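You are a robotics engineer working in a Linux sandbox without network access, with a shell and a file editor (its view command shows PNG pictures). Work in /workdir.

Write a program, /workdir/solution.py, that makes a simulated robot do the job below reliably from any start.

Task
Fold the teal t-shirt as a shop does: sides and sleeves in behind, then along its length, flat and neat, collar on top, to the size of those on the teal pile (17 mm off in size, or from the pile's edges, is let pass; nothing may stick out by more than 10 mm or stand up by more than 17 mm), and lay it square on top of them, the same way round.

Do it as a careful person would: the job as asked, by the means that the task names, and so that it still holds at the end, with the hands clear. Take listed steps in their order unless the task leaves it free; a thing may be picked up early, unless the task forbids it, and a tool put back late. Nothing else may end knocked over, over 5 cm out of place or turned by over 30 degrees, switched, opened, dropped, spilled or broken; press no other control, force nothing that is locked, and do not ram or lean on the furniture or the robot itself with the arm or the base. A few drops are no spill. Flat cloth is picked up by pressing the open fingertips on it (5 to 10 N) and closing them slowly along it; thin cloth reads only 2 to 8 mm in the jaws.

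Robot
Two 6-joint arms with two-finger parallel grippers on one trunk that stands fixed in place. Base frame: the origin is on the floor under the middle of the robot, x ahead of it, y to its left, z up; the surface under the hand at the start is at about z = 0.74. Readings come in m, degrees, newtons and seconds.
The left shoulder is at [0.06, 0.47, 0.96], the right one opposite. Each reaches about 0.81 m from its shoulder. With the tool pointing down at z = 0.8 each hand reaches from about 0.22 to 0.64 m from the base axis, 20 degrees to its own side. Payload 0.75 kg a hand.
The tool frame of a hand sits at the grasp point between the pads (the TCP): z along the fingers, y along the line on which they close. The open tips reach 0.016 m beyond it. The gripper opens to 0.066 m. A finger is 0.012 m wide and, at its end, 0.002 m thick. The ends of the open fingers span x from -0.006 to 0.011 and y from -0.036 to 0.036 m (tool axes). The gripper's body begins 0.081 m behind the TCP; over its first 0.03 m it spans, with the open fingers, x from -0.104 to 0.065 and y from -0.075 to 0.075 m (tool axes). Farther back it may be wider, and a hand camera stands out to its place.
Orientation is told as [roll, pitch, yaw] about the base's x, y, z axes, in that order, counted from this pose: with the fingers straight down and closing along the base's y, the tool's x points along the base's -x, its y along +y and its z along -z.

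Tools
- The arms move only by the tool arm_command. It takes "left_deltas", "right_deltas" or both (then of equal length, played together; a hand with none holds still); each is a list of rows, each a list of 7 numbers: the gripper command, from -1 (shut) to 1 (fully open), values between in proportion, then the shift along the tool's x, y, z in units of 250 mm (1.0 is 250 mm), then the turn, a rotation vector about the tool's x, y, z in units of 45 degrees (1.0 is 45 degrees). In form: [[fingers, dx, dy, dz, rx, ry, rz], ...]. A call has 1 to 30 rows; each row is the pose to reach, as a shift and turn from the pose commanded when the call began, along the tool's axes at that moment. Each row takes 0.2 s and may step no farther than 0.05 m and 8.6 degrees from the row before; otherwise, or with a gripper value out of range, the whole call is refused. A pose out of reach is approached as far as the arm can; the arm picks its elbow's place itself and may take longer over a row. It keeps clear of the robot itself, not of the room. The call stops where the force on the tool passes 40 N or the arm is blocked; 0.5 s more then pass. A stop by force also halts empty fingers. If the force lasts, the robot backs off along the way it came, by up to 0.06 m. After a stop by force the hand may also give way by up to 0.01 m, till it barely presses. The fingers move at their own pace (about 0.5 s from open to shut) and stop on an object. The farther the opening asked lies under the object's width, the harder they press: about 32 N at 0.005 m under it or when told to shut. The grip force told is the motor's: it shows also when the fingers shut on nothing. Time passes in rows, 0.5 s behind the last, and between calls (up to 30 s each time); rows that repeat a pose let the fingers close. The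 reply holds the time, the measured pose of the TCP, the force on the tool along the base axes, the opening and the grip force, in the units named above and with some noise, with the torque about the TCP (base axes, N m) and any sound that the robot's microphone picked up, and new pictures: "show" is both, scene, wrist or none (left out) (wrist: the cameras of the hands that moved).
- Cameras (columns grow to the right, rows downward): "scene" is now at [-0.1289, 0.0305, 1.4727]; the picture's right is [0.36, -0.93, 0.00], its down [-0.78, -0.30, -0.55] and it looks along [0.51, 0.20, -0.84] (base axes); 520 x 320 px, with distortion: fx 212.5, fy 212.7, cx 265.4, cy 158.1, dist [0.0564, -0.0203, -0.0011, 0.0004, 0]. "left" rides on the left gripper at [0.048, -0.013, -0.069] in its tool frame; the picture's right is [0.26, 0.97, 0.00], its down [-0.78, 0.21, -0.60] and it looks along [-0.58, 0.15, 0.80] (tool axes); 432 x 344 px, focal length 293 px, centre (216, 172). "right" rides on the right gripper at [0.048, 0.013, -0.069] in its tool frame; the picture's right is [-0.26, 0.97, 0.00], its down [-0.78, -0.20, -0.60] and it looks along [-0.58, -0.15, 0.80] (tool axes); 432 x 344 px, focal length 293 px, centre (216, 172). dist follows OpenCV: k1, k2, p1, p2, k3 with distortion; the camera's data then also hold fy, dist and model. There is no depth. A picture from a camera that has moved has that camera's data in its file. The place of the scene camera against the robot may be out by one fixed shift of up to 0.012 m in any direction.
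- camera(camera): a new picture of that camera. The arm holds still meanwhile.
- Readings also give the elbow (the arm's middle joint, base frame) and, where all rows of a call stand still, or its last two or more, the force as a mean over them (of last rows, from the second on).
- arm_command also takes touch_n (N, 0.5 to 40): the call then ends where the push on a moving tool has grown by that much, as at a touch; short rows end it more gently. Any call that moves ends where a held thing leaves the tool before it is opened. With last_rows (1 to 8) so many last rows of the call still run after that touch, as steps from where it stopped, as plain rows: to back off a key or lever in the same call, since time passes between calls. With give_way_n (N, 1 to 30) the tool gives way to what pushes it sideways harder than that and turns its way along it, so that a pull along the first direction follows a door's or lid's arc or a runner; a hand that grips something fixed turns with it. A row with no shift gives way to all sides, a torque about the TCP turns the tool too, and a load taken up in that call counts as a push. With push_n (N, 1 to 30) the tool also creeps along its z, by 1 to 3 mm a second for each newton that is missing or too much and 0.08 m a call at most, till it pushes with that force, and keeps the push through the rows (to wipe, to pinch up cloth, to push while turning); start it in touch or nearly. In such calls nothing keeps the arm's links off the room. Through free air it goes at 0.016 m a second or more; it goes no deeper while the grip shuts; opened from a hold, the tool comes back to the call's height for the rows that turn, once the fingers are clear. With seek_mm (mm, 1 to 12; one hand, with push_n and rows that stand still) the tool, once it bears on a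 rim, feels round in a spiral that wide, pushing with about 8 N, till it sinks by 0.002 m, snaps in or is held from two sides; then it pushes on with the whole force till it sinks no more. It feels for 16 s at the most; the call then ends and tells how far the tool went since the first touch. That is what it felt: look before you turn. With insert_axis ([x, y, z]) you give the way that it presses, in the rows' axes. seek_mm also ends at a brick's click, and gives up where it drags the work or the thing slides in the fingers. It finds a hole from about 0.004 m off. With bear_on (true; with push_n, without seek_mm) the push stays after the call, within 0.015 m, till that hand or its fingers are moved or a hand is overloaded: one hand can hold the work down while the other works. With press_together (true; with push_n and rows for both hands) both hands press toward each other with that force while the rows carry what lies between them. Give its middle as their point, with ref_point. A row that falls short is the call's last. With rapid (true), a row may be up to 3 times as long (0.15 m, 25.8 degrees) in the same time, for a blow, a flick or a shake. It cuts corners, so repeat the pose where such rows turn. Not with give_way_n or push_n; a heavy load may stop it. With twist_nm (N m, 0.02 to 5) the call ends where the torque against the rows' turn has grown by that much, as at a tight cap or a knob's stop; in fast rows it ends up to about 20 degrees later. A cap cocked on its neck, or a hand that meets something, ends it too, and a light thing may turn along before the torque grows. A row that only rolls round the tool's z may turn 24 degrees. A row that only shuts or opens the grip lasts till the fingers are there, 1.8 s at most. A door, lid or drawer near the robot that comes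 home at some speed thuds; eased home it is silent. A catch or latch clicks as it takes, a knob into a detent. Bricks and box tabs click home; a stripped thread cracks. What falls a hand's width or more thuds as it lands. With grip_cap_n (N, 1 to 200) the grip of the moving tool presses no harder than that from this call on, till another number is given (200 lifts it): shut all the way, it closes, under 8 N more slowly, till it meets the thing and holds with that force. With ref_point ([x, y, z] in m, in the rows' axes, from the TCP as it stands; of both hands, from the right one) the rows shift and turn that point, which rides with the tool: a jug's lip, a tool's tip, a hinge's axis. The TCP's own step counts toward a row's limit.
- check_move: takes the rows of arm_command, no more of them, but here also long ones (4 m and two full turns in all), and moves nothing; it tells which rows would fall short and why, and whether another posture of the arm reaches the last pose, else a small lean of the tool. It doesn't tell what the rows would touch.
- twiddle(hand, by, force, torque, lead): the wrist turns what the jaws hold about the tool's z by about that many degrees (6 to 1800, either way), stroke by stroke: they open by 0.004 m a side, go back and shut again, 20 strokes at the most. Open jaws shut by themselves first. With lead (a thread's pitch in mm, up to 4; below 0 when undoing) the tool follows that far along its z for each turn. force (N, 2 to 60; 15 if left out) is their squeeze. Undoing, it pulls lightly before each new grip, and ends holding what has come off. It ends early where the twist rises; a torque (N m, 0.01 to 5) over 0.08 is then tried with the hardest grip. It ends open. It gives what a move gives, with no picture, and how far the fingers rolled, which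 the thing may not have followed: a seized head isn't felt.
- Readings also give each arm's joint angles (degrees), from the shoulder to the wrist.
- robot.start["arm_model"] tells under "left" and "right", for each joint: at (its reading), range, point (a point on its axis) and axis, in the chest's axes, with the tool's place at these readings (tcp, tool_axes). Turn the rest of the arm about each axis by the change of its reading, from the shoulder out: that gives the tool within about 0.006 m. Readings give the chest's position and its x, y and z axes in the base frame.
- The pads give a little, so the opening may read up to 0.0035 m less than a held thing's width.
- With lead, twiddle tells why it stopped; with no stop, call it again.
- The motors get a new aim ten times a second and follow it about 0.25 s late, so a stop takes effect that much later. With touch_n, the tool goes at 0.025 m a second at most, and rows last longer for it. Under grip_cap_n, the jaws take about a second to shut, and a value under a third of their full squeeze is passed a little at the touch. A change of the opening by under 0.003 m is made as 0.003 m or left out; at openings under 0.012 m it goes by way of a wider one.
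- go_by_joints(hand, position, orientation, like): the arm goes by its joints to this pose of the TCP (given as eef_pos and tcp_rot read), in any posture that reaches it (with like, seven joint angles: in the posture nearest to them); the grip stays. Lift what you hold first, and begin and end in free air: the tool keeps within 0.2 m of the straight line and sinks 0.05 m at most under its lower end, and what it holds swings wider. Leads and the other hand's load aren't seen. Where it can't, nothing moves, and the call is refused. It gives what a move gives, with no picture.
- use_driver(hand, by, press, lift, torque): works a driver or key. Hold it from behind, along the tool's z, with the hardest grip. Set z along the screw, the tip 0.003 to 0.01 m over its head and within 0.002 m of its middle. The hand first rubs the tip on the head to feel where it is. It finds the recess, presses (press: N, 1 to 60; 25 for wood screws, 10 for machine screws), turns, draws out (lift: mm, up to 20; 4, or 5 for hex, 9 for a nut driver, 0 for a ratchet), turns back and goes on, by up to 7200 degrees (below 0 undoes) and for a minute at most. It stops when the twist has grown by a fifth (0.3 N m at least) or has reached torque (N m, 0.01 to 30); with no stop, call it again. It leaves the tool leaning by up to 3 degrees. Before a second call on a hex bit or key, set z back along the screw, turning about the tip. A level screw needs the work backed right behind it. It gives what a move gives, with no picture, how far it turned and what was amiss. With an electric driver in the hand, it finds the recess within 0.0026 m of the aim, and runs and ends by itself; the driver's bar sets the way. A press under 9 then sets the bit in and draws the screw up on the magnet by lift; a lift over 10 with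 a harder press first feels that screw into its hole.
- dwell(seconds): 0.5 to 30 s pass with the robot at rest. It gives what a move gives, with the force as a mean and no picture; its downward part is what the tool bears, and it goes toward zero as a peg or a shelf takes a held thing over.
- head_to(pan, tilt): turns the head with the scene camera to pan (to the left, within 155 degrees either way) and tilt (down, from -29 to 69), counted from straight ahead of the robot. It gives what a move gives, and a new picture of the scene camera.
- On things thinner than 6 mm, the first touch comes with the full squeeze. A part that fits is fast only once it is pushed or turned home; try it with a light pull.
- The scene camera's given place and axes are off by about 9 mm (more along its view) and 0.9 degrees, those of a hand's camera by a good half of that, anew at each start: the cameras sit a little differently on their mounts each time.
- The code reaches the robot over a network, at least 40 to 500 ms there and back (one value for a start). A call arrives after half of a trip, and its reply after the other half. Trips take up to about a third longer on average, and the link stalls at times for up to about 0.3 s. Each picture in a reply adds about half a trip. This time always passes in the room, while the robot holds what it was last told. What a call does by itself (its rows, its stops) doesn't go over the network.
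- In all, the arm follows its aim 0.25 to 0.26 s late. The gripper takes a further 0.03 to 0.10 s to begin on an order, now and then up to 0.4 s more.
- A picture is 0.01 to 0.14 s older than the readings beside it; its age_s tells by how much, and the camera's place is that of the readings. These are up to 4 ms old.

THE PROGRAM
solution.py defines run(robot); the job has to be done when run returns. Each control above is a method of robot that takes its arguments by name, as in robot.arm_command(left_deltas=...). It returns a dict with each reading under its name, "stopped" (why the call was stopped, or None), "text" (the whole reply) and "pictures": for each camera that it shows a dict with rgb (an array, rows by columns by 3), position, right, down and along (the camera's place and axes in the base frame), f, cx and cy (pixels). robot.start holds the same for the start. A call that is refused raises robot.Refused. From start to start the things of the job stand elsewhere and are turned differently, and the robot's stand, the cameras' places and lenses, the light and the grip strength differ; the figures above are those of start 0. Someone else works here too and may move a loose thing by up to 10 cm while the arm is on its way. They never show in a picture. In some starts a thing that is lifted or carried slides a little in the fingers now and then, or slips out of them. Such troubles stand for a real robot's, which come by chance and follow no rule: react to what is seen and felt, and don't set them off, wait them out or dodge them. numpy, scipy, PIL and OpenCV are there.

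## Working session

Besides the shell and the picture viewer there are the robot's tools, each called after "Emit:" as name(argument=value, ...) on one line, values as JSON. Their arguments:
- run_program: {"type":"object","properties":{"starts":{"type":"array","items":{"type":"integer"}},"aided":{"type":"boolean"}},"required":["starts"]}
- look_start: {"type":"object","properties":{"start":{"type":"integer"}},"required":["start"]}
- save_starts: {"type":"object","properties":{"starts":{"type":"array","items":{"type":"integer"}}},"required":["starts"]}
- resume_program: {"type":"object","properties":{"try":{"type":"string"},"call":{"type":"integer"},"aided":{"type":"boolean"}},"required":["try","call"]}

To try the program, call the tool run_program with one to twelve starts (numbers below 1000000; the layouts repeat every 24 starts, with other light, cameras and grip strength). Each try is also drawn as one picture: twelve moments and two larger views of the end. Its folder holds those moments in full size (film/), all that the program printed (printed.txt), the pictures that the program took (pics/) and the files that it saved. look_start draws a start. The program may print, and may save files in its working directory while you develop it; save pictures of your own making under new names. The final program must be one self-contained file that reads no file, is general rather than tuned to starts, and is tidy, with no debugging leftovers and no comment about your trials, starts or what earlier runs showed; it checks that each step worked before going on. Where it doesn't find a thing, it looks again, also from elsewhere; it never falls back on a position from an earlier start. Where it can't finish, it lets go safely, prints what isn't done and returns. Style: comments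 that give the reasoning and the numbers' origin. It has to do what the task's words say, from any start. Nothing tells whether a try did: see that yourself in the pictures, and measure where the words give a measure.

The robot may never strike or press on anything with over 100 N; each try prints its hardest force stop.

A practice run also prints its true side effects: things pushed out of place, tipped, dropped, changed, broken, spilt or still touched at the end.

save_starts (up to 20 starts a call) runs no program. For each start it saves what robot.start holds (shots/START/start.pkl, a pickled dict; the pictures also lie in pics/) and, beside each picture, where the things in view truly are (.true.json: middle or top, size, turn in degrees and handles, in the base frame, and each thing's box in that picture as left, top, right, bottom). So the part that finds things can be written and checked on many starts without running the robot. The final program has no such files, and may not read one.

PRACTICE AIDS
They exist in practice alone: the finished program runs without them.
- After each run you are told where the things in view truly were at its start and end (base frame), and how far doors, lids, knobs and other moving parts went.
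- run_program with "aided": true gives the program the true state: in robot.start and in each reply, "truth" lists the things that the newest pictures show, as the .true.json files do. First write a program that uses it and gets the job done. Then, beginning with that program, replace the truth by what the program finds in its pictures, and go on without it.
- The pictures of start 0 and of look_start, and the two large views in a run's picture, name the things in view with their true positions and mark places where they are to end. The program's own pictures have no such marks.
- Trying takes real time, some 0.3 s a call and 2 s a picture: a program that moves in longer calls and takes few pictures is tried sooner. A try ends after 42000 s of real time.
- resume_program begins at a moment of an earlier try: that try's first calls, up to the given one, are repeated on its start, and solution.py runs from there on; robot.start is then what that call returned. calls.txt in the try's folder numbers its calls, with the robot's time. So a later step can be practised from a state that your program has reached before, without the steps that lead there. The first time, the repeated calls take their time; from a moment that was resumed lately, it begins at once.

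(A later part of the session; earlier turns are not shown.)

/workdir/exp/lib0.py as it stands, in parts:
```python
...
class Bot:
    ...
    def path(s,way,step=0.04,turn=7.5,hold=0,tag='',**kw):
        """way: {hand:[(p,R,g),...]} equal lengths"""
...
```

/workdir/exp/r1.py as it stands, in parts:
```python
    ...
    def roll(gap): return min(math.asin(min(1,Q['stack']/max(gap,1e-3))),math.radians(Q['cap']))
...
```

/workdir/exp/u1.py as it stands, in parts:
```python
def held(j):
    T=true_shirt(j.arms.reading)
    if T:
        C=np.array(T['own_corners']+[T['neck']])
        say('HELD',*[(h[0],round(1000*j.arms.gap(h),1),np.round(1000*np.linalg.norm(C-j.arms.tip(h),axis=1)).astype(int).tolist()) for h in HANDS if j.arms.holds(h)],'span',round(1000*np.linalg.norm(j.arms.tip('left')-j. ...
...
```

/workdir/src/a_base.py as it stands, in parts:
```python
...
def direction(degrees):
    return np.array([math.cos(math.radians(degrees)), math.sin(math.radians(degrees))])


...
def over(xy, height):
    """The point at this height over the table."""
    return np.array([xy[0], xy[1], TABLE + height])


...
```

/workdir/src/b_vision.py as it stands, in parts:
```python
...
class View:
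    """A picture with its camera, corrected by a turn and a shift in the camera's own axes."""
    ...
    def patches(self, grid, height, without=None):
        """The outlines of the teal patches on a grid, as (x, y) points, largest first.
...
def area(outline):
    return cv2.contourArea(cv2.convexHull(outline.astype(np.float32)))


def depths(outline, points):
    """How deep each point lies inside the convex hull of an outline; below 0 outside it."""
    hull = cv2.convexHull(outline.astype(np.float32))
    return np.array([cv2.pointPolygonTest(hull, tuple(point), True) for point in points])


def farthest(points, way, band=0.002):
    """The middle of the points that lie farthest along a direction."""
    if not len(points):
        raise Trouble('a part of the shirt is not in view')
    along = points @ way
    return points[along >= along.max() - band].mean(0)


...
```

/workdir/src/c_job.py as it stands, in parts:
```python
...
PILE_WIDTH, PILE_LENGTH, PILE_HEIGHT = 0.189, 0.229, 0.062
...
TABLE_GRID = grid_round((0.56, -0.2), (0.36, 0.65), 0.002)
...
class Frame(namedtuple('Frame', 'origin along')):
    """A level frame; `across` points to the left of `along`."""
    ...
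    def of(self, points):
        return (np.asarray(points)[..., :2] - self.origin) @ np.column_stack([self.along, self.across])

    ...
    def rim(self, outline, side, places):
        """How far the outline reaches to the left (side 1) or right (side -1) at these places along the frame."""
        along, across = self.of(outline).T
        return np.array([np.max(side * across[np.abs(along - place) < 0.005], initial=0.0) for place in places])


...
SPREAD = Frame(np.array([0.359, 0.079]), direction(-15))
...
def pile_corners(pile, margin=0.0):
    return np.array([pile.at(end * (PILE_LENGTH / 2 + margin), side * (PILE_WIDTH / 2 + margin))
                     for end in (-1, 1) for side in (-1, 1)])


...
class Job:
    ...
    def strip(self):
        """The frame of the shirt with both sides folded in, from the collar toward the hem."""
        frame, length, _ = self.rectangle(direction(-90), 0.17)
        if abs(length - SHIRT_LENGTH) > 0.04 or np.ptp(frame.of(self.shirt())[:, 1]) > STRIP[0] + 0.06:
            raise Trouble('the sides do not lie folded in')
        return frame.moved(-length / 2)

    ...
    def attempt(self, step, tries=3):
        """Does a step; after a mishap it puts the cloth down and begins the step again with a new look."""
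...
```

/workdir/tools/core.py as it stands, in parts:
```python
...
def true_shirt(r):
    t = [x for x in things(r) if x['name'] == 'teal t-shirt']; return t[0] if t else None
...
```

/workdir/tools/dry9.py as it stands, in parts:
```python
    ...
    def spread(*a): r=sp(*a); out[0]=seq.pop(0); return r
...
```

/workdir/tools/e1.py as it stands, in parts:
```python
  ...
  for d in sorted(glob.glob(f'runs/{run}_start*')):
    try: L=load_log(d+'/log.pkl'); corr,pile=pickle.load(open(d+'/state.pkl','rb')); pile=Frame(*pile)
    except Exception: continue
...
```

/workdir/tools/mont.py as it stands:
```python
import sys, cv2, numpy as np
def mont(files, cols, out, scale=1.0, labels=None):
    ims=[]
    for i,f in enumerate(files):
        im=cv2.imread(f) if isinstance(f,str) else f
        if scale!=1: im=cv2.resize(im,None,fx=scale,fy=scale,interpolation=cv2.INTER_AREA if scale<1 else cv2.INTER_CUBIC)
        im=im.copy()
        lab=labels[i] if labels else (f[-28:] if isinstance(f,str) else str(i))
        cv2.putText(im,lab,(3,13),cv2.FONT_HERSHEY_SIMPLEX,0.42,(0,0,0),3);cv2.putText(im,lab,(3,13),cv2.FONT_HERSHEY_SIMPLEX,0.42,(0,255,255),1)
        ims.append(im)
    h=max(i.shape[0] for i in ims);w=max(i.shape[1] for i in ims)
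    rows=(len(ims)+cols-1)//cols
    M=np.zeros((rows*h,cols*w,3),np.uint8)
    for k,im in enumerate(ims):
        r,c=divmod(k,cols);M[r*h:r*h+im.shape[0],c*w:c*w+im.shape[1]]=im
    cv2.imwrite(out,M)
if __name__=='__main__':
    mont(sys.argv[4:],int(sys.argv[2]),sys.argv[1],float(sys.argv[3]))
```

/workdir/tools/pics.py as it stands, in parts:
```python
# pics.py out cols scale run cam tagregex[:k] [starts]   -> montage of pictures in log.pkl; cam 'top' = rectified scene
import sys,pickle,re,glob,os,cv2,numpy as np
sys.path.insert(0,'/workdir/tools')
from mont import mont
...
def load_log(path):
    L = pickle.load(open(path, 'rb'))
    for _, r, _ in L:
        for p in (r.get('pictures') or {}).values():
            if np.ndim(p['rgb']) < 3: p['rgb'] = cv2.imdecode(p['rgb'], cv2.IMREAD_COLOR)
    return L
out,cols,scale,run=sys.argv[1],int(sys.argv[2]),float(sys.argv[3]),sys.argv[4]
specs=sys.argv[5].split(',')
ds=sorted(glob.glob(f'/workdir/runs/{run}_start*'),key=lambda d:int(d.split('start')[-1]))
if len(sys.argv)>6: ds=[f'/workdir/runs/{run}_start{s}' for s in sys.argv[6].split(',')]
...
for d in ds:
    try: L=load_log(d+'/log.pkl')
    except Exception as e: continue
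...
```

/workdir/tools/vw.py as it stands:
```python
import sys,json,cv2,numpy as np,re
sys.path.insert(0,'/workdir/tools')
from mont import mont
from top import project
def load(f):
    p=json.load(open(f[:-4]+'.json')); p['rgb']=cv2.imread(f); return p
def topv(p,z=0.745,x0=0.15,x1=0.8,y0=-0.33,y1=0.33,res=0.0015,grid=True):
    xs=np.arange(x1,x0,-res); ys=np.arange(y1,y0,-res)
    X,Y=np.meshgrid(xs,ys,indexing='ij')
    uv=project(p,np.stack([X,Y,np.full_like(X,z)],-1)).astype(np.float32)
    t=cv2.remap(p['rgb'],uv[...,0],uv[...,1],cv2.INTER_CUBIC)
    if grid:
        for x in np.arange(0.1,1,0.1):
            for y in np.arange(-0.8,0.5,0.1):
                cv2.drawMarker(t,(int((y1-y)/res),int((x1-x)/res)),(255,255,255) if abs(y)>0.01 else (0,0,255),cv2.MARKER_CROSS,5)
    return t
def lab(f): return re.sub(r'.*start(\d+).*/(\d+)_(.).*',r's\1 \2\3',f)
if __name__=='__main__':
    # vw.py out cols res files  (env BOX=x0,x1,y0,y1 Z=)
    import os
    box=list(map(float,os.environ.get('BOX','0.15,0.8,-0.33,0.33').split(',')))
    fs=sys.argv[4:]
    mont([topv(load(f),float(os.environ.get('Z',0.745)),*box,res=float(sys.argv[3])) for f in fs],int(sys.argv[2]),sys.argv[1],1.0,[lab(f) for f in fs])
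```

Emit:
run_program(starts=[340,360,361,362,363,365,366,367,368,369,370,371], aided=true)

```text
start 340: the program ran to its end; ended at 104 s after 33 calls; force stops 0; side effects: none; picture: runs/098_start340/film.png
truly, at the start (base frame, m): teal t-shirt middle [0.535, -0.14, 0.768], its own corners (two of the hem, then the upper outer ends) [[0.474, -0.116, 0.742], [0.494, -0.206, 0.742], [0.521, -0.236, 0.741], [0.499, -0.054, 0.741]], the middle of its top edge [0.632, -0.17, 0.742], 20% lying open; folded teal t-shirt middle [0.541, -0.53, 0.792], turned -78.0 degrees; folded teal t-shirt middle [0.547, -0.531, 0.771], turned -77.0 degrees; folded teal t-shirt middle [0.551, -0.524, 0.75], turned -79.0 degrees
truly, at the end (base frame, m): teal t-shirt middle [0.429, 0.038, 0.751], its own corners (two of the hem, then the upper outer ends) [[0.263, 0.244, 0.751], [0.362, 0.126, 0.741], [0.622, -0.057, 0.748], [0.496, -0.022, 0.754]], the middle of its top edge [0.429, -0.126, 0.747], 48% lying open; folded teal t-shirt middle [0.541, -0.53, 0.792], turned -78.0 degrees; folded teal t-shirt middle [0.547, -0.531, 0.771], turned -77.0 degrees
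TROUBLE the cloth slipped out of the fingers

start 360: the program ran to its end; ended at 124 s after 50 calls; force stops 0; side effects: none; picture: runs/098_start360/film.png
truly, at the start (base frame, m): teal t-shirt middle [0.423, 0.073, 0.768], its own corners (two of the hem, then the upper outer ends) [[0.37, 0.112, 0.742], [0.367, 0.02, 0.742], [0.386, -0.016, 0.741], [0.41, 0.166, 0.741]], the middle of its top edge [0.51, 0.02, 0.742], 21% lying open; folded teal t-shirt middle [0.45, -0.391, 0.792], turned -94.0 degrees; folded teal t-shirt middle [0.453, -0.4, 0.771], turned -93.0 degrees; folded teal t-shirt middle [0.459, -0.397, 0.75], turned -95.0 degrees
truly, at the end (base frame, m): teal t-shirt middle [0.432, 0.149, 0.75], its own corners (two of the hem, then the upper outer ends) [[0.453, 0.092, 0.755], [0.25, -0.036, 0.752], [0.588, -0.01, 0.753], [0.419, 0.289, 0.769]], the middle of its top edge [0.568, 0.232, 0.742], 58% lying open; folded teal t-shirt middle [0.45, -0.391, 0.792], turned -94.0 degrees; folded teal t-shirt middle [0.453, -0.4, 0.771], turned -93.0 degrees; folded teal t-shirt middle [0.459, -0.397, 0.75], turned -95.0 degrees
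TROUBLE a corner cannot be reached

start 361: the program ran to its end; ended at 114 s after 43 calls; force stops 0; side effects: none; picture: runs/098_start361/film.png
truly, at the start (base frame, m): teal t-shirt middle [0.398, 0.022, 0.768], its own corners (two of the hem, then the upper outer ends) [[0.335, 0.039, 0.742], [0.365, -0.048, 0.742], [0.395, -0.075, 0.741], [0.353, 0.104, 0.741]], the middle of its top edge [0.498, 0.003, 0.742], 21% lying open
truly, at the end (base frame, m): teal t-shirt middle [0.432, 0.153, 0.751], its own corners (two of the hem, then the upper outer ends) [[0.53, -0.068, 0.743], [0.295, -0.013, 0.752], [0.492, 0.155, 0.75], [0.574, 0.257, 0.741]], the middle of its top edge [0.381, 0.257, 0.777], 52% lying open; folded teal t-shirt middle [0.501, -0.489, 0.792], turned -91.0 degrees; folded teal t-shirt middle [0.506, -0.496, 0.771], turned -90.0 degrees; folded teal t-shirt middle [0.51, -0.492, 0.75], turned -93.0 degrees
TROUBLE a corner cannot be reached

start 362: the program ran to its end; ended at 196 s after 67 calls; force stops 0; side effects: none; picture: runs/098_start362/film.png
truly, at the start (base frame, m): teal t-shirt middle [0.386, -0.03, 0.768], its own corners (two of the hem, then the upper outer ends) [[0.321, -0.022, 0.742], [0.363, -0.104, 0.742], [0.397, -0.125, 0.741], [0.329, 0.045, 0.741]], the middle of its top edge [0.487, -0.034, 0.742], 20% lying open; folded teal t-shirt middle [0.357, -0.592, 0.792], turned -117.0 degrees; folded teal t-shirt middle [0.356, -0.596, 0.771], turned -116.0 degrees; folded teal t-shirt middle [0.363, -0.593, 0.75], turned -119.0 degrees
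truly, at the end (base frame, m): teal t-shirt middle [0.473, 0.068, 0.746], its own corners (two of the hem, then the upper outer ends) [[0.689, 0.175, 0.742], [0.603, -0.097, 0.742], [0.309, -0.141, 0.76], [0.428, 0.291, 0.741]], the middle of its top edge [0.477, 0.057, 0.747], 68% lying open; folded teal t-shirt middle [0.357, -0.592, 0.792], turned -117.0 degrees; folded teal t-shirt middle [0.356, -0.596, 0.771], turned -116.0 degrees; folded teal t-shirt middle [0.363, -0.593, 0.75], turned -119.0 degrees
OPEN

start 363: the program ran to its end; ended at 145 s after 55 calls; force stops 0; side effects: none; picture: runs/098_start363/film.png
truly, at the start (base frame, m): teal t-shirt middle [0.446, -0.095, 0.768], its own corners (two of the hem, then the upper outer ends) [[0.388, -0.065, 0.742], [0.399, -0.156, 0.742], [0.423, -0.189, 0.741], [0.419, -0.006, 0.741]], the middle of its top edge [0.54, -0.135, 0.742], 21% lying open
truly, at the end (base frame, m): teal t-shirt middle [0.438, 0.041, 0.746], its own corners (two of the hem, then the upper outer ends) [[0.514, -0.111, 0.742], [0.66, 0.123, 0.742], [0.419, 0.298, 0.757], [0.306, -0.15, 0.755]], the middle of its top edge [0.424, 0.053, 0.746], 68% lying open; folded teal t-shirt middle [0.443, -0.523, 0.792], turned -74.0 degrees; folded teal t-shirt middle [0.45, -0.528, 0.771], turned -73.0 degrees; folded teal t-shirt middle [0.453, -0.518, 0.75], turned -75.0 degrees
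OPEN

start 365: the program ran to its end; ended at 123 s after 45 calls; force stops 0; side effects: none; picture: runs/098_start365/film.png
truly, at the start (base frame, m): teal t-shirt middle [0.4, -0.067, 0.768], its own corners (two of the hem, then the upper outer ends) [[0.336, -0.052, 0.742], [0.368, -0.138, 0.742], [0.4, -0.164, 0.741], [0.352, 0.013, 0.741]], the middle of its top edge [0.5, -0.083, 0.742], 20% lying open; folded teal t-shirt middle [0.392, -0.641, 0.792], turned -77.0 degrees
truly, at the end (base frame, m): teal t-shirt middle [0.409, 0.045, 0.747], its own corners (two of the hem, then the upper outer ends) [[0.409, 0.33, 0.751], [0.598, 0.144, 0.743], [0.475, -0.173, 0.749], [0.496, 0.039, 0.745]], the middle of its top edge [0.286, -0.105, 0.757], 58% lying open; folded teal t-shirt middle [0.392, -0.641, 0.792], turned -77.0 degrees; folded teal t-shirt middle [0.398, -0.644, 0.771], turned -75.0 degrees; folded teal t-shirt middle [0.402, -0.635, 0.75], turned -78.0 degrees
TROUBLE a corner cannot be reached

start 366: the program ran to its end; ended at 234 s after 89 calls; force stops 0; side effects: none; picture: runs/098_start366/film.png
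truly, at the start (base frame, m): teal t-shirt middle [0.457, 0.142, 0.768], its own corners (two of the hem, then the upper outer ends) [[0.392, 0.152, 0.742], [0.431, 0.069, 0.742], [0.465, 0.046, 0.741], [0.403, 0.218, 0.741]], the middle of its top edge [0.558, 0.134, 0.742], 21% lying open
truly, at the end (base frame, m): teal t-shirt middle [0.462, 0.076, 0.746], its own corners (two of the hem, then the upper outer ends) [[0.649, 0.186, 0.742], [0.612, -0.112, 0.742], [0.308, -0.13, 0.757], [0.432, 0.301, 0.76]], the middle of its top edge [0.452, 0.087, 0.746], 72% lying open; folded teal t-shirt middle [0.473, -0.405, 0.792], turned -57.0 degrees; folded teal t-shirt middle [0.479, -0.413, 0.771], turned -56.0 degrees; folded teal t-shirt middle [0.48, -0.405, 0.75], turned -59.0 degrees
OPEN

start 367: the program ran to its end; ended at 58 s after 18 calls; force stops 0; side effects: none; picture: runs/098_start367/film.png
truly, at the start (base frame, m): teal t-shirt middle [0.464, -0.069, 0.768], its own corners (two of the hem, then the upper outer ends) [[0.412, -0.03, 0.742], [0.407, -0.121, 0.742], [0.425, -0.158, 0.741], [0.454, 0.023, 0.741]], the middle of its top edge [0.549, -0.125, 0.742], 20% lying open; folded teal t-shirt middle [0.427, -0.647, 0.792], turned -112.0 degrees; folded teal t-shirt middle [0.426, -0.655, 0.771], turned -110.0 degrees
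truly, at the end (base frame, m): teal t-shirt middle [0.436, 0.061, 0.765], its own corners (two of the hem, then the upper outer ends) [[0.464, 0.158, 0.766], [0.528, 0.118, 0.742], [0.434, 0.113, 0.741], [0.449, -0.002, 0.774]], the middle of its top edge [0.461, 0.104, 0.788], 18% lying open; folded teal t-shirt middle [0.427, -0.647, 0.792], turned -112.0 degrees; folded teal t-shirt middle [0.426, -0.655, 0.771], turned -110.0 degrees; folded teal t-shirt middle [0.433, -0.649, 0.75], turned -113.0 degrees
TROUBLE a corner is not where it was seen

start 368: the program ran to its end; ended at 84 s after 26 calls; force stops 0; side effects: none; picture: runs/098_start368/film.png
truly, at the start (base frame, m): teal t-shirt middle [0.381, -0.036, 0.768], its own corners (two of the hem, then the upper outer ends) [[0.33, 0.005, 0.742], [0.321, -0.086, 0.742], [0.338, -0.123, 0.741], [0.373, 0.057, 0.741]], the middle of its top edge [0.464, -0.095, 0.742], 20% lying open; folded teal t-shirt middle [0.325, -0.515, 0.792], turned -70.0 degrees; folded teal t-shirt middle [0.331, -0.522, 0.771], turned -69.0 degrees; folded teal t-shirt middle [0.335, -0.512, 0.75], turned -72.0 degrees
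truly, at the end (base frame, m): teal t-shirt middle [0.391, 0.128, 0.758], its own corners (two of the hem, then the upper outer ends) [[0.387, 0.2, 0.76], [0.375, 0.273, 0.742], [0.465, 0.042, 0.741], [0.448, -0.01, 0.756]], the middle of its top edge [0.455, 0.044, 0.744], 31% lying open; folded teal t-shirt middle [0.325, -0.515, 0.792], turned -70.0 degrees; folded teal t-shirt middle [0.331, -0.522, 0.771], turned -69.0 degrees; folded teal t-shirt middle [0.335, -0.512, 0.75], turned -72.0 degrees
TROUBLE a corner is not where it was seen

start 369: the program ran to its end; ended at 126 s after 51 calls; force stops 0; side effects: none; picture: runs/098_start369/film.png
truly, at the start (base frame, m): teal t-shirt middle [0.358, -0.017, 0.768], its own corners (two of the hem, then the upper outer ends) [[0.307, 0.025, 0.742], [0.298, -0.067, 0.742], [0.315, -0.104, 0.741], [0.351, 0.076, 0.741]], the middle of its top edge [0.441, -0.076, 0.742], 21% lying open; folded teal t-shirt middle [0.545, -0.595, 0.792], turned -119.0 degrees
truly, at the end (base frame, m): teal t-shirt middle [0.383, 0.017, 0.75], its own corners (two of the hem, then the upper outer ends) [[0.413, 0.243, 0.744], [0.546, 0.135, 0.742], [0.468, -0.118, 0.741], [0.413, 0.002, 0.741]], the middle of its top edge [0.289, -0.162, 0.769], 56% lying open; folded teal t-shirt middle [0.545, -0.595, 0.792], turned -119.0 degrees
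TROUBLE a corner cannot be reached

start 370: the program ran to its end; ended at 136 s after 55 calls; force stops 0; side effects: none; picture: runs/098_start370/film.png
truly, at the start (base frame, m): teal t-shirt middle [0.392, 0.057, 0.768], its own corners (two of the hem, then the upper outer ends) [[0.333, 0.086, 0.742], [0.345, -0.005, 0.742], [0.37, -0.037, 0.741], [0.364, 0.146, 0.741]], the middle of its top edge [0.486, 0.019, 0.742], 20% lying open; folded teal t-shirt middle [0.401, -0.422, 0.792], turned -119.0 degrees; folded teal t-shirt middle [0.398, -0.426, 0.771], turned -118.0 degrees; folded teal t-shirt middle [0.406, -0.424, 0.75], turned -121.0 degrees
truly, at the end (base frame, m): teal t-shirt middle [0.45, 0.057, 0.747], its own corners (two of the hem, then the upper outer ends) [[0.513, -0.125, 0.742], [0.647, 0.143, 0.744], [0.411, 0.305, 0.753], [0.296, -0.125, 0.756]], the middle of its top edge [0.413, 0.071, 0.747], 68% lying open; folded teal t-shirt middle [0.401, -0.422, 0.792], turned -119.0 degrees; folded teal t-shirt middle [0.398, -0.426, 0.771], turned -118.0 degrees; folded teal t-shirt middle [0.406, -0.424, 0.75], turned -121.0 degrees
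OPEN

start 371: the program ran to its end; ended at 157 s after 54 calls; force stops 0; side effects: none; picture: runs/098_start371/film.png
truly, at the start (base frame, m): teal t-shirt middle [0.446, 0.076, 0.768], its own corners (two of the hem, then the upper outer ends) [[0.381, 0.069, 0.742], [0.44, -0.001, 0.742], [0.478, -0.015, 0.741], [0.375, 0.136, 0.741]], the middle of its top edge [0.546, 0.094, 0.742], 20% lying open; folded teal t-shirt middle [0.354, -0.384, 0.792], turned -82.0 degrees; folded teal t-shirt middle [0.36, -0.385, 0.771], turned -81.0 degrees; folded teal t-shirt middle [0.365, -0.379, 0.75], turned -84.0 degrees
truly, at the end (base frame, m): teal t-shirt middle [0.462, 0.107, 0.748], its own corners (two of the hem, then the upper outer ends) [[0.513, 0.135, 0.743], [0.526, -0.143, 0.747], [0.291, 0.02, 0.754], [0.526, 0.31, 0.744]], the middle of its top edge [0.433, 0.193, 0.746], 63% lying open; folded teal t-shirt middle [0.354, -0.384, 0.792], turned -82.0 degrees; folded teal t-shirt middle [0.36, -0.385, 0.771], turned -81.0 degrees; folded teal t-shirt middle [0.365, -0.379, 0.75], turned -84.0 degrees
TROUBLE the shirt did not come open
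```

```bash
cd /workdir; cat > tools/e2.py <<'E'
import sys,glob,re
for d in sorted(glob.glob(f'/workdir/runs/{sys.argv[1]}_start*')):
    print('===',d[-3:]); tag='';last=None;prev=[]
    for l in open(d+'/log.txt'):
        l=l.rstrip()
        if l.startswith('['):
            tag=l.split()[1].replace('job.attempt.','').replace('untangle.','')
            if 'let_go' in tag and last: print('   ',last); last=None
            if 'reach' in l or 'left the' in l or 'stopped' in l: print('  ',l[:230])
        if l.startswith('HELD'): last=tag.replace('.carry','')+' '+l[5:]
        if l.startswith('MISHAP'): print('  ',l); [print('        ',x[:150]) for x in prev[-3:]]
        if 'tip' in l or 'close_up' in l: prev.append(l.strip())
E
python3 tools/e2.py 098; BOX=0.18,0.8,-0.4,0.4 python3 tools/pics.py /tmp/a.png 8 0.58 098 'top:(draw_out.carry|spread.let_go|job.put_down.let_go)'
```

```text
=== 340
    job ('l', 3.4, [267, 441, 440, 48, 259]) ('r', 3.1, [472, 295, 22, 449, 245]) span 433
    draw_out ('l', 2.0, [35, 172, 478, 364, 423]) span 812
   [32] job.attempt.untangle.draw_out.carry left t=99.5 real=975 stopped in row 4 (left hand): the held thing left the tool; the commanded pose is now the measured one
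   MISHAP carry the cloth slipped out of the fingers
         left tip [0.4125, -0.0918, 0.7495] [-0.6, -27.0, -58.1] err [-6, 2, -11] F [-1.8, 4.4, 0.7] gap 0.0454
         left tip [0.4217, -0.1015, 0.7467] [-0.5, -27.8, -58.2] err [3, -8, -14] F [-1.7, 3.3, 6.2] gap 0.0087
         left tip [0.4198, -0.099, 0.8578] [-0.8, -31.7, -57.8] err [-40, -179, -442] F [1.7, -1.9, -0.2] gap 0.0
=== 360
    job ('l', 2.6, [256, 424, 428, 56, 250]) ('r', 3.5, [480, 294, 7, 426, 238]) span 426
    draw_out ('l', 6.7, [310, 146, 44, 314, 146]) span 818
    spread ('l', 3.8, [237, 437, 367, 12, 163]) ('r', 3.2, [233, 11, 307, 424, 421]) span 434
   [44] job.attempt.untangle.pinch_outermost.pinch both t=114.8 real=1293  ['right hand out of reach, approached as far as the arm can: row 1 (row 1: joint 2 at its end (1 is at the shoulder); short by 0.029 m and 0.0 degrees)']
   MISHAP pinch a corner cannot be reached
         > corner_close_up right [0.6015, 0.077] -> [0.6144 0.076 ]
         left tip [0.4096, 0.3022, 0.7614] [-0.2, -13.0, -21.3] err [-5, 1, -4] F [-2.1, 1.6, 0.8] gap 0.0461
         right tip [0.579, 0.0653, 0.7832] [-0.1, -44.4, 45.2] err [-19, -17, 4] F [-3.9, -3.4, 0.3] gap 0.0461 !!slack -0.017
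   [45] job.attempt.put_down.let_go.stand_back both t=116.6 real=1310  ["right hand out of reach, approached as far as the arm can: row 5 (row 5: the arm can't take that pose from this posture; short by 0.034 m and 7.0 degrees)"]
=== 361
    job ('l', 2.7, [254, 419, 428, 54, 244]) ('r', 2.7, [476, 290, 6, 419, 240]) span 425
    draw_out ('l', 3.1, [92, 123, 278, 253, 359]) span 814
    spread ('l', 3.7, [378, 397, 150, 175, 26]) ('r', 3.1, [256, 22, 299, 441, 359]) span 383
   [42] job.attempt.untangle.pinch_outermost.pinch both t=109.7 real=1157  ['right hand out of reach, approached as far as the arm can: row 15 (row 15: joint 2 at its end (1 is at the shoulder); short by 0.048 m and 2.0 degrees)']
   MISHAP pinch a corner cannot be reached
         right tip [0.2976, -0.4516, 1.1084] [0.4, -23.8, 19.3] err [-2, -2, -12] F [0.3, 0.9, -1.5] gap 0.066
         left tip [0.4034, 0.3238, 0.8518] [-0.2, -13.7, -22.3] err [-14, 13, 45] F [-1.0, 1.1, -0.1] gap 0.0656
         right tip [0.535, 0.1075, 0.867] [1.0, -42.7, 47.0] err [-30, -89, 60] F [-1.9, -2.5, 1.9] gap 0.066 !!slack -0.082
=== 362
    job ('l', 2.6, [257, 424, 426, 59, 246]) ('r', 2.9, [495, 313, 6, 396, 248]) span 428
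    draw_out ('l', 6.4, [201, 156, 72, 293, 95]) span 817
    spread ('l', 3.8, [289, 467, 414, 16, 190]) ('r', 2.9, [243, 18, 321, 471, 436]) span 469
   [47] job.attempt.untangle.pinch_outermost.pinch.close_on! both t=139.8 real=1444  ['right hand out of reach, approached as far as the arm can: row 9 (row 9: joint 2 at its end (1 is at the shoulder); short by 0.0 m and 0.0 degrees
    spread_by_cuffs.spread ('l', 6.7, [263, 413, 422, 36, 221]) ('r', 2.9, [447, 266, 17, 432, 204]) span 409
    spread_by_cuffs.spread ('l', 3.5, [296, 431, 439, 7, 244]) ('r', 2.9, [490, 300, 23, 431, 254]) span 438
=== 363
    job ('l', 2.7, [252, 416, 430, 58, 239]) ('r', 3.0, [480, 290, 12, 420, 238]) span 425
    draw_out ('l', 5.5, [165, 202, 291, 33, 116]) span 815
    spread ('l', 4.1, [509, 308, 6, 442, 211]) ('r', 3.5, [16, 262, 493, 312, 431]) span 497
    spread_by_cuffs.spread ('l', 3.1, [417, 297, 12, 447, 242]) ('r', 2.3, [213, 439, 443, 13, 217]) span 436
=== 365
    job ('l', 2.7, [253, 415, 429, 62, 237]) ('r', 2.9, [498, 311, 3, 422, 247]) span 432
    draw_out ('l', 3.7, [408, 183, 56, 376, 158]) span 815
    spread ('l', 2.4, [8, 242, 477, 275, 450]) ('r', 2.4, [467, 420, 179, 274, 22]) span 471
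   [44] job.attempt.untangle.pinch_outermost.pinch both t=118.3 real=1169  ['right hand out of reach, approached as far as the arm can: row 15 (row 15: joint 2 at its end (1 is at the shoulder); short by 0.028 m and 1.0 degrees)']
   MISHAP pinch a corner cannot be reached
         right tip [0.2968, -0.4514, 1.1072] [0.9, -24.1, 19.2] err [-3, -1, -13] F [-0.3, -0.3, -1.0] gap 0.0656
         left tip [0.3831, 0.3211, 0.8323] [-0.7, -13.7, -22.1] err [-8, -2, 25] F [-1.2, 1.0, 0.1] gap 0.066
         right tip [0.5606, 0.0912, 0.8369] [0.1, -44.0, 47.1] err [-9, -29, 30] F [-2.6, -2.7, 0.2] gap 0.0656 !!slack -0.025
=== 366
    job ('l', 2.5, [265, 382, 424, 70, 252]) ('r', 2.1, [485, 273, 10, 408, 256]) span 431
    draw_out ('l', 3.7, [422, 202, 30, 371, 185]) span 814
    spread ('l', 3.2, [14, 229, 480, 272, 463]) ('r', 2.3, [458, 388, 161, 246, 30]) span 468
   [47] job.attempt.untangle.pinch_outermost.pinch.close_on! both t=141.1 real=1326  ['right hand out of reach, approached as far as the arm can: row 5 (row 5: joint 2 at its end (1 is at the shoulder); short by 0.0 m and 0.0 degrees
   [52] job.attempt.untangle.pinch_outermost.pinch.close_on! both t=146.8 real=1369  ['right hand out of reach, approached as far as the arm can: row 2 (row 2: joint 2 at its end (1 is at the shoulder); short by 0.0 m and 0.0 degrees
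   [57] job.attempt.untangle.pinch_outermost.pinch.close_on! both t=158.9 real=1462  ['right hand out of reach, approached as far as the arm can: row 7 (row 7: joint 2 at its end (1 is at the shoulder); short by 0.0 m and 0.0 degrees
    spread ('l', 3.0, [9, 281, 408, 188, 361]) ('r', 3.0, [295, 22, 219, 343, 353]) span 291
    spread_by_cuffs.spread ('l', 3.9, [240, 453, 407, 20, 189]) ('r', 3.9, [401, 257, 8, 422, 254]) span 408
    spread_by_cuffs.spread ('l', 3.7, [254, 450, 433, 8, 211]) ('r', 2.5, [467, 310, 12, 429, 260]) span 437
=== 367
    job ('l', 3.4, [263, 421, 423, 56, 238]) ('r', 3.6, [469, 279, 12, 412, 238]) span 418
   MISHAP pinch a corner is not where it was seen
         right tip [0.2989, -0.4508, 1.1098] [0.5, -23.8, 19.5] err [-1, -1, -10] F [0.0, 0.4, -0.4] gap 0.0655
         left tip [0.4195, -0.0109, 0.7963] [-0.2, -12.4, -53.5] err [-6, 8, -11] F [-1.9, 3.3, 0.1] gap 0.0658
         > corner_close_up left [0.4347, -0.0487] -> None
=== 368
    job ('l', 3.0, [261, 421, 425, 64, 240]) ('r', 2.8, [473, 285, 7, 387, 241]) span 423
    draw_out ('l', 3.2, [129, 87, 302, 336, 295]) span 818
   MISHAP pinch a corner is not where it was seen
         right tip [0.2996, -0.4531, 1.1167] [0.4, -24.1, 19.7] err [0, -3, -3] F [1.0, -0.4, 1.7] gap 0.0655
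         left tip [0.4485, 0.0037, 0.7998] [0.1, -14.7, -50.1] err [-4, 6, -7] F [-2.6, 2.4, 0.3] gap 0.066
         > corner_close_up left [0.47, -0.0303] -> None
=== 369
    job ('l', 3.0, [261, 423, 419, 59, 238]) ('r', 3.2, [473, 282, 4, 416, 244]) span 421
    draw_out ('l', 2.0, [452, 403, 178, 200, 24]) span 816
    spread ('l', 1.3, [55, 221, 426, 305, 496]) ('r', 2.2, [463, 408, 181, 215, 11]) span 500
   [50] job.attempt.untangle.pinch_outermost.pinch both t=120.3 real=1422  ['right hand out of reach, approached as far as the arm can: row 2 (row 2: joint 2 at its end (1 is at the shoulder); short by 0.023 m and 0.0 degrees)']
   MISHAP pinch a corner cannot be reached
         > corner_close_up right [0.5956, 0.08] -> [0.6037 0.0864]
         left tip [0.3639, 0.2734, 0.7608] [0.1, -13.1, -30.9] err [-2, 7, -4] F [-0.8, 0.9, 0.6] gap 0.046
         right tip [0.5776, 0.0658, 0.7781] [0.2, -44.6, 45.1] err [-8, -21, -1] F [-4.5, -3.5, 0.8] gap 0.0457 !!slack -0.015
=== 370
    job ('l', 2.8, [261, 416, 427, 61, 237]) ('r', 3.2, [462, 284, 9, 420, 243]) span 425
    draw_out ('l', 4.9, [73, 230, 256, 57, 92]) span 815
    spread ('l', 1.4, [495, 300, 41, 441, 215]) ('r', 2.8, [10, 231, 530, 319, 432]) span 490
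    spread_by_cuffs.spread ('l', 2.8, [429, 270, 11, 463, 251]) ('r', 2.4, [214, 433, 438, 41, 193]) span 431
=== 371
    job ('l', 2.5, [251, 397, 427, 60, 238]) ('r', 2.5, [501, 321, 6, 430, 249]) span 429
    draw_out ('l', 3.5, [286, 152, 42, 313, 129]) span 816
    spread ('l', 3.6, [298, 503, 420, 17, 201]) ('r', 2.9, [251, 15, 310, 498, 442]) span 491
    spread_by_cuffs.spread ('l', 3.2, [153, 412, 324, 140, 73]) ('r', 3.4, [286, 266, 6, 431, 252]) span 320
   MISHAP open_hem the shirt did not come open
         right tip [0.3173, -0.0752, 0.7578] [0.7, -15.9, 35.3] err [2, 8, 1] F [1.8, 6.7, 0.6] gap 0.0034
         left tip [0.2985, 0.4495, 1.1136] [-0.3, -23.5, -20.1] err [-2, 0, -6] F [-0.1, 0.4, -1.3] gap 0.066
         right tip [0.301, -0.4514, 1.1101] [0.8, -23.7, 19.5] err [1, -1, -10] F [0.6, 0.4, -1.4] gap 0.0655
```

View /tmp/a.png

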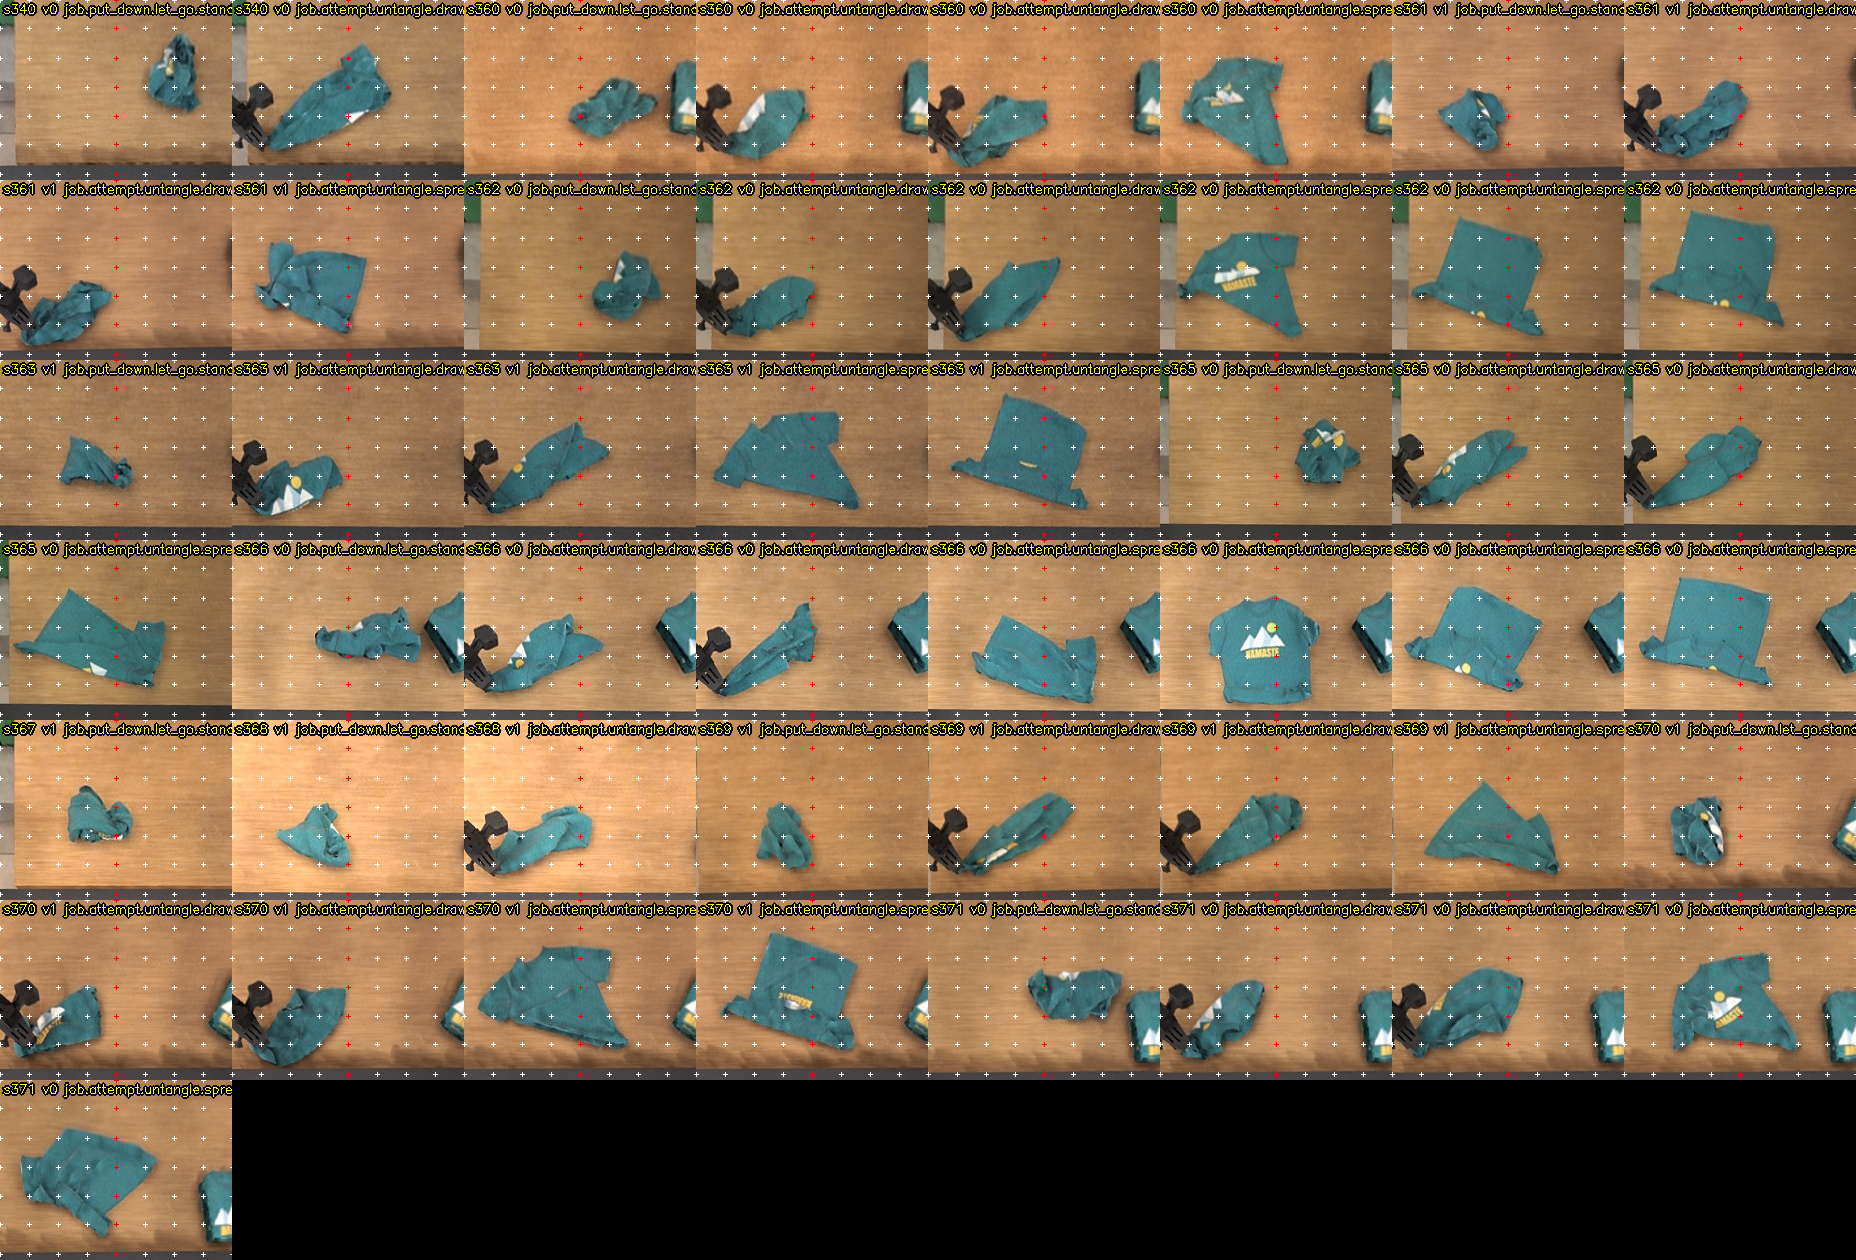

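```bash
cd /workdir; cat > tools/e3.py <<'E'
import sys,glob,pickle,re
sys.path.insert(0,'/workdir/tools')
from core import *
for run in sys.argv[1:]:
  for d in sorted(glob.glob(f'runs/{run}_start*')):
    try: L=load_log(d+'/log.pkl'); corr,pile=pickle.load(open(d+'/state.pkl','rb')); pile=Frame(*pile)
    except Exception: continue
    P=np.array([over(corner, z) for corner in pile_corners(pile, 0.02) for z in (0, PILE_HEIGHT)])
    for t,r,c in L:
        if 'untangle.spread.let_go' not in t or 'scene' not in r['pictures']: continue
        v=View(r['pictures']['scene'],corr['scene'])
        o=v.patches(TABLE_GRID,0.005,P)[0]
        along,across=SPREAD.of(o).T
        le,re_=(np.ptp(along[out > out.max() - 0.06]) for out in (across, -across))
        hemside=-1 if le>re_ else 1
        ap=farthest(o,direction(-15+27*hemside)); T=true_shirt(r); C=np.array(T['own_corners']+[T['neck']])[:,:2]
        e=farthest(o,direction(-15-115*hemside))
        print(run,d[-3:],f"H{area(o):.3f} A{cv2.contourArea(o.astype(np.float32)):.3f} depth {along.max():.3f} ends {le:.3f} {re_:.3f} apex",SPREAD.of(ap),np.round(1000*np.linalg.norm(C-ap,axis=1)).astype(int),'blunt',np.round(1000*np.linalg.norm(C-e,axis=1)).astype(int),'mid',round(along[np.abs(across+0.08*hemside)<0.005].max(),3))
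        break
E
python3 tools/e3.py 097 098; python3 tools/pics.py /tmp/a.png 4 0.9 098 'l:pinch_longest:-1,top:let_go:-1' 367,368
```

```text
097 323 H0.061 A0.051 depth 0.165 ends 0.071 0.119 apex [0.1627 0.0798] [246  50 285  82 215] blunt [394 300   8 206  72] mid 0.083
097 327 H0.072 A0.063 depth 0.161 ends 0.072 0.108 apex [0.1447 0.0988] [284 274  46  43 197] blunt [ 83 102 331 331 457] mid 0.152
097 336 H0.101 A0.085 depth 0.244 ends 0.071 0.113 apex [0.2397 0.1201] [289 131 440   7 267] blunt [504 324  22 448 207] mid 0.201
097 345 H0.071 A0.057 depth 0.168 ends 0.133 0.073 apex [ 0.1652 -0.0693] [244   6 262  62 231] blunt [468 320  80 344 153] mid 0.053
097 347 H0.100 A0.086 depth 0.259 ends 0.180 0.064 apex [ 0.2539 -0.1293] [143 270   8 372 260] blunt [279 479 418  54 190] mid 0.215
097 355 H0.082 A0.075 depth 0.235 ends 0.170 0.095 apex [ 0.232  -0.0866] [320 119 340  12 257] blunt [412 272  12 333  93] mid 0.113
098 360 H0.093 A0.081 depth 0.245 ends 0.178 0.136 apex [ 0.2421 -0.0317] [169 335   5 342 247] blunt [236 398 377  44 178] mid 0.235
098 361 H0.087 A0.077 depth 0.203 ends 0.233 0.271 apex [0.1812 0.2134] [312 387 128  24 209] blunt [255  15 264 392 280] mid 0.203
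098 362 H0.107 A0.087 depth 0.277 ends 0.170 0.124 apex [ 0.274 -0.067] [155 310   2 427 260] blunt [313 449 446  45 216] mid 0.248
098 363 H0.115 A0.097 depth 0.285 ends 0.171 0.095 apex [ 0.2822 -0.1038] [329 158 474   4 261] blunt [512 336   3 472 238] mid 0.225
098 365 H0.102 A0.083 depth 0.215 ends 0.044 0.226 apex [0.2135 0.1255] [264   1 341 147 400] blunt [486 424 197 278  34] mid 0.148
098 366 H0.093 A0.081 depth 0.181 ends 0.182 0.231 apex [0.1698 0.0952] [169  11 335 155 410] blunt [440 419 208 275  22] mid 0.133
098 369 H0.090 A0.079 depth 0.231 ends 0.150 0.136 apex [ 0.1643 -0.1585] [365 261   9 135 193] blunt [ 73 244 426 296 461] mid 0.21
098 370 H0.121 A0.105 depth 0.288 ends 0.153 0.078 apex [ 0.2863 -0.0988] [322 195 471   5 259] blunt [523 337  10 475 242] mid 0.25
098 371 H0.112 A0.094 depth 0.294 ends 0.300 0.101 apex [ 0.291  -0.1029] [165 338   6 442 264] blunt [285 415 433  21 237] mid 0.215
```

View /tmp/a.png

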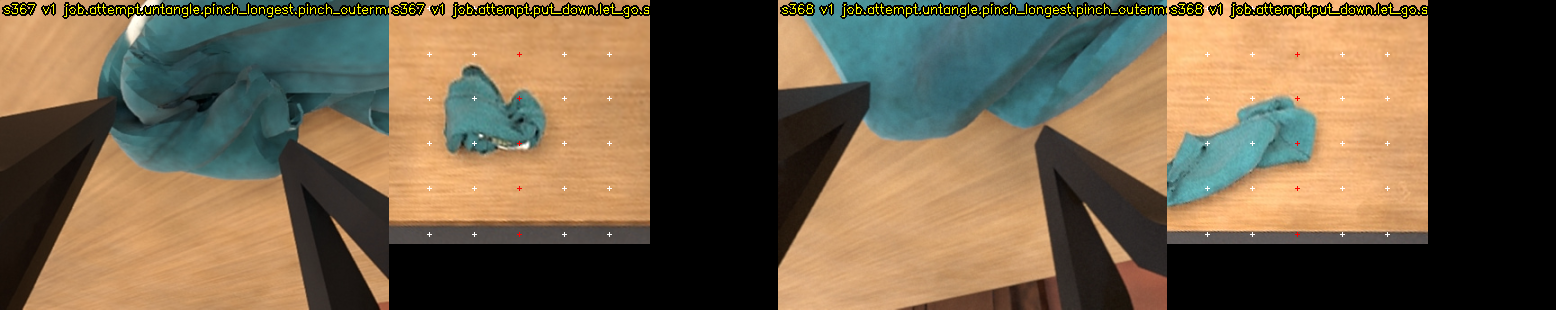

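```bash
cd /workdir; cat > tools/e4.py <<'E'
import sys,glob,pickle,re
sys.path.insert(0,'/workdir/tools')
from core import *
truth={323:'2L',327:'--',336:'1L',345:'2R',347:'1R',355:'1R',360:'1R',361:'2R',362:'1R',363:'1R',365:'2L',366:'2L',369:'2L',370:'1R',371:'1R'}
for run in sys.argv[1:]:
  for d in sorted(glob.glob(f'runs/{run}_start*')):
    try: L=load_log(d+'/log.pkl'); corr,pile=pickle.load(open(d+'/state.pkl','rb')); pile=Frame(*pile)
    except Exception: continue
    P=np.array([over(corner, z) for corner in pile_corners(pile, 0.02) for z in (0, PILE_HEIGHT)])
    for t,r,c in L:
        if 'untangle.spread.let_go' not in t or 'scene' not in r['pictures']: continue
        v=View(r['pictures']['scene'],corr['scene'])
        o=v.patches(TABLE_GRID,0.005,P)[0]
        pl=SPREAD.of(o); dp=depths(o,o)*(pl[:,0]>0.05)
        k=np.argmax(dp); ring=np.roll(pl,-k,0); rim=ring[np.roll(depths(o,o),-k)<0.003][[0,-1]]
        apex=min(rim,key=lambda p:abs(p[1]))
        hs=np.sign(apex[1]); cuff=np.sign(pl[k,1])==hs
        ap=farthest(o,direction(-15+27*hs)); T=true_shirt(r); C=np.array(T['own_corners']+[T['neck']])[:,:2]
        e=farthest(o,direction(-15-112*np.sign(pl[k,1])))
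        print(d[-3:],truth.get(int(d[-3:])),('1' if cuff else '2')+('L' if hs>0 else 'R'),'notch',pl[k],round(dp[k],3),'vertices',rim.ravel(),np.round(1000*np.linalg.norm(C-ap,axis=1)).astype(int),np.round(1000*np.linalg.norm(C-e,axis=1)).astype(int))
        break
E
python3 tools/e4.py 097 098
```

```text
323 2L 2L notch [ 0.0828 -0.0037] 0.052 vertices [ 0.1606  0.0689  0.0977 -0.1136] [246  50 285  82 215] [ 59 228 454 302 399]
327 -- 1L notch [0.1299 0.0213] 0.029 vertices [ 0.1591  0.0437  0.1518 -0.068 ] [284 274  46  43 197] [ 83 102 331 331 457]
336 1L 1L notch [0.1247 0.1028] 0.07 vertices [0.0054 0.2385 0.2281 0.1263] [289 131 440   7 267] [504 324  22 448 207]
345 2R 2R notch [0.0509 0.0768] 0.065 vertices [ 0.0846  0.1749  0.1606 -0.047 ] [244   6 262  62 231] [ 26 265 443 202 319]
347 1R 1R notch [ 0.1352 -0.1222] 0.068 vertices [ 0.2369 -0.1384  0.0346 -0.2568] [143 270   8 372 260] [279 480 418  54 189]
355 1R 1R notch [ 0.131  -0.1295] 0.037 vertices [ 0.2178 -0.098   0.0725 -0.228 ] [320 119 340  12 257] [415 271  19 330  87]
360 1R 1R notch [ 0.1339 -0.0169] 0.051 vertices [ 0.2193 -0.0417 -0.0514 -0.1287] [169 335   5 342 247] [236 400 375  44 175]
361 2R 1L notch [0.0511 0.2073] 0.042 vertices [0.0188 0.2504 0.1403 0.2374] [312 387 128  24 209] [253  12 263 392 281]
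362 1R 1R notch [ 0.1511 -0.0579] 0.051 vertices [ 0.2417 -0.0791 -0.0144 -0.1664] [155 310   2 427 260] [312 451 445  49 213]
363 1R 1R notch [ 0.1554 -0.1126] 0.058 vertices [ 0.2565 -0.1187  0.0335 -0.2447] [329 158 474   4 261] [512 336   2 471 237]
365 2L 2L notch [ 0.1384 -0.111 ] 0.064 vertices [ 0.2128  0.1139  0.1952 -0.1993] [264   1 341 147 400] [  2 266 509 305 453]
366 2L 2L notch [ 0.1097 -0.1352] 0.069 vertices [ 0.1708  0.0696  0.1785 -0.2141] [169  11 335 155 410] [  6 168 431 229 423]
369 2L 2L notch [ 0.1341 -0.1101] 0.044 vertices [ 0.2246  0.0467  0.1658 -0.1512] [245  74 238 201 393] [ 73 244 426 296 461]
370 1R 1R notch [ 0.1638 -0.0897] 0.064 vertices [ 0.2679 -0.1073  0.0114 -0.2319] [322 195 471   5 259] [523 337  10 475 242]
371 1R 1R notch [ 0.1784 -0.121 ] 0.053 vertices [ 0.2724 -0.1165  0.0629 -0.2616] [165 338   6 442 264] [280 416 426  30 228]
```

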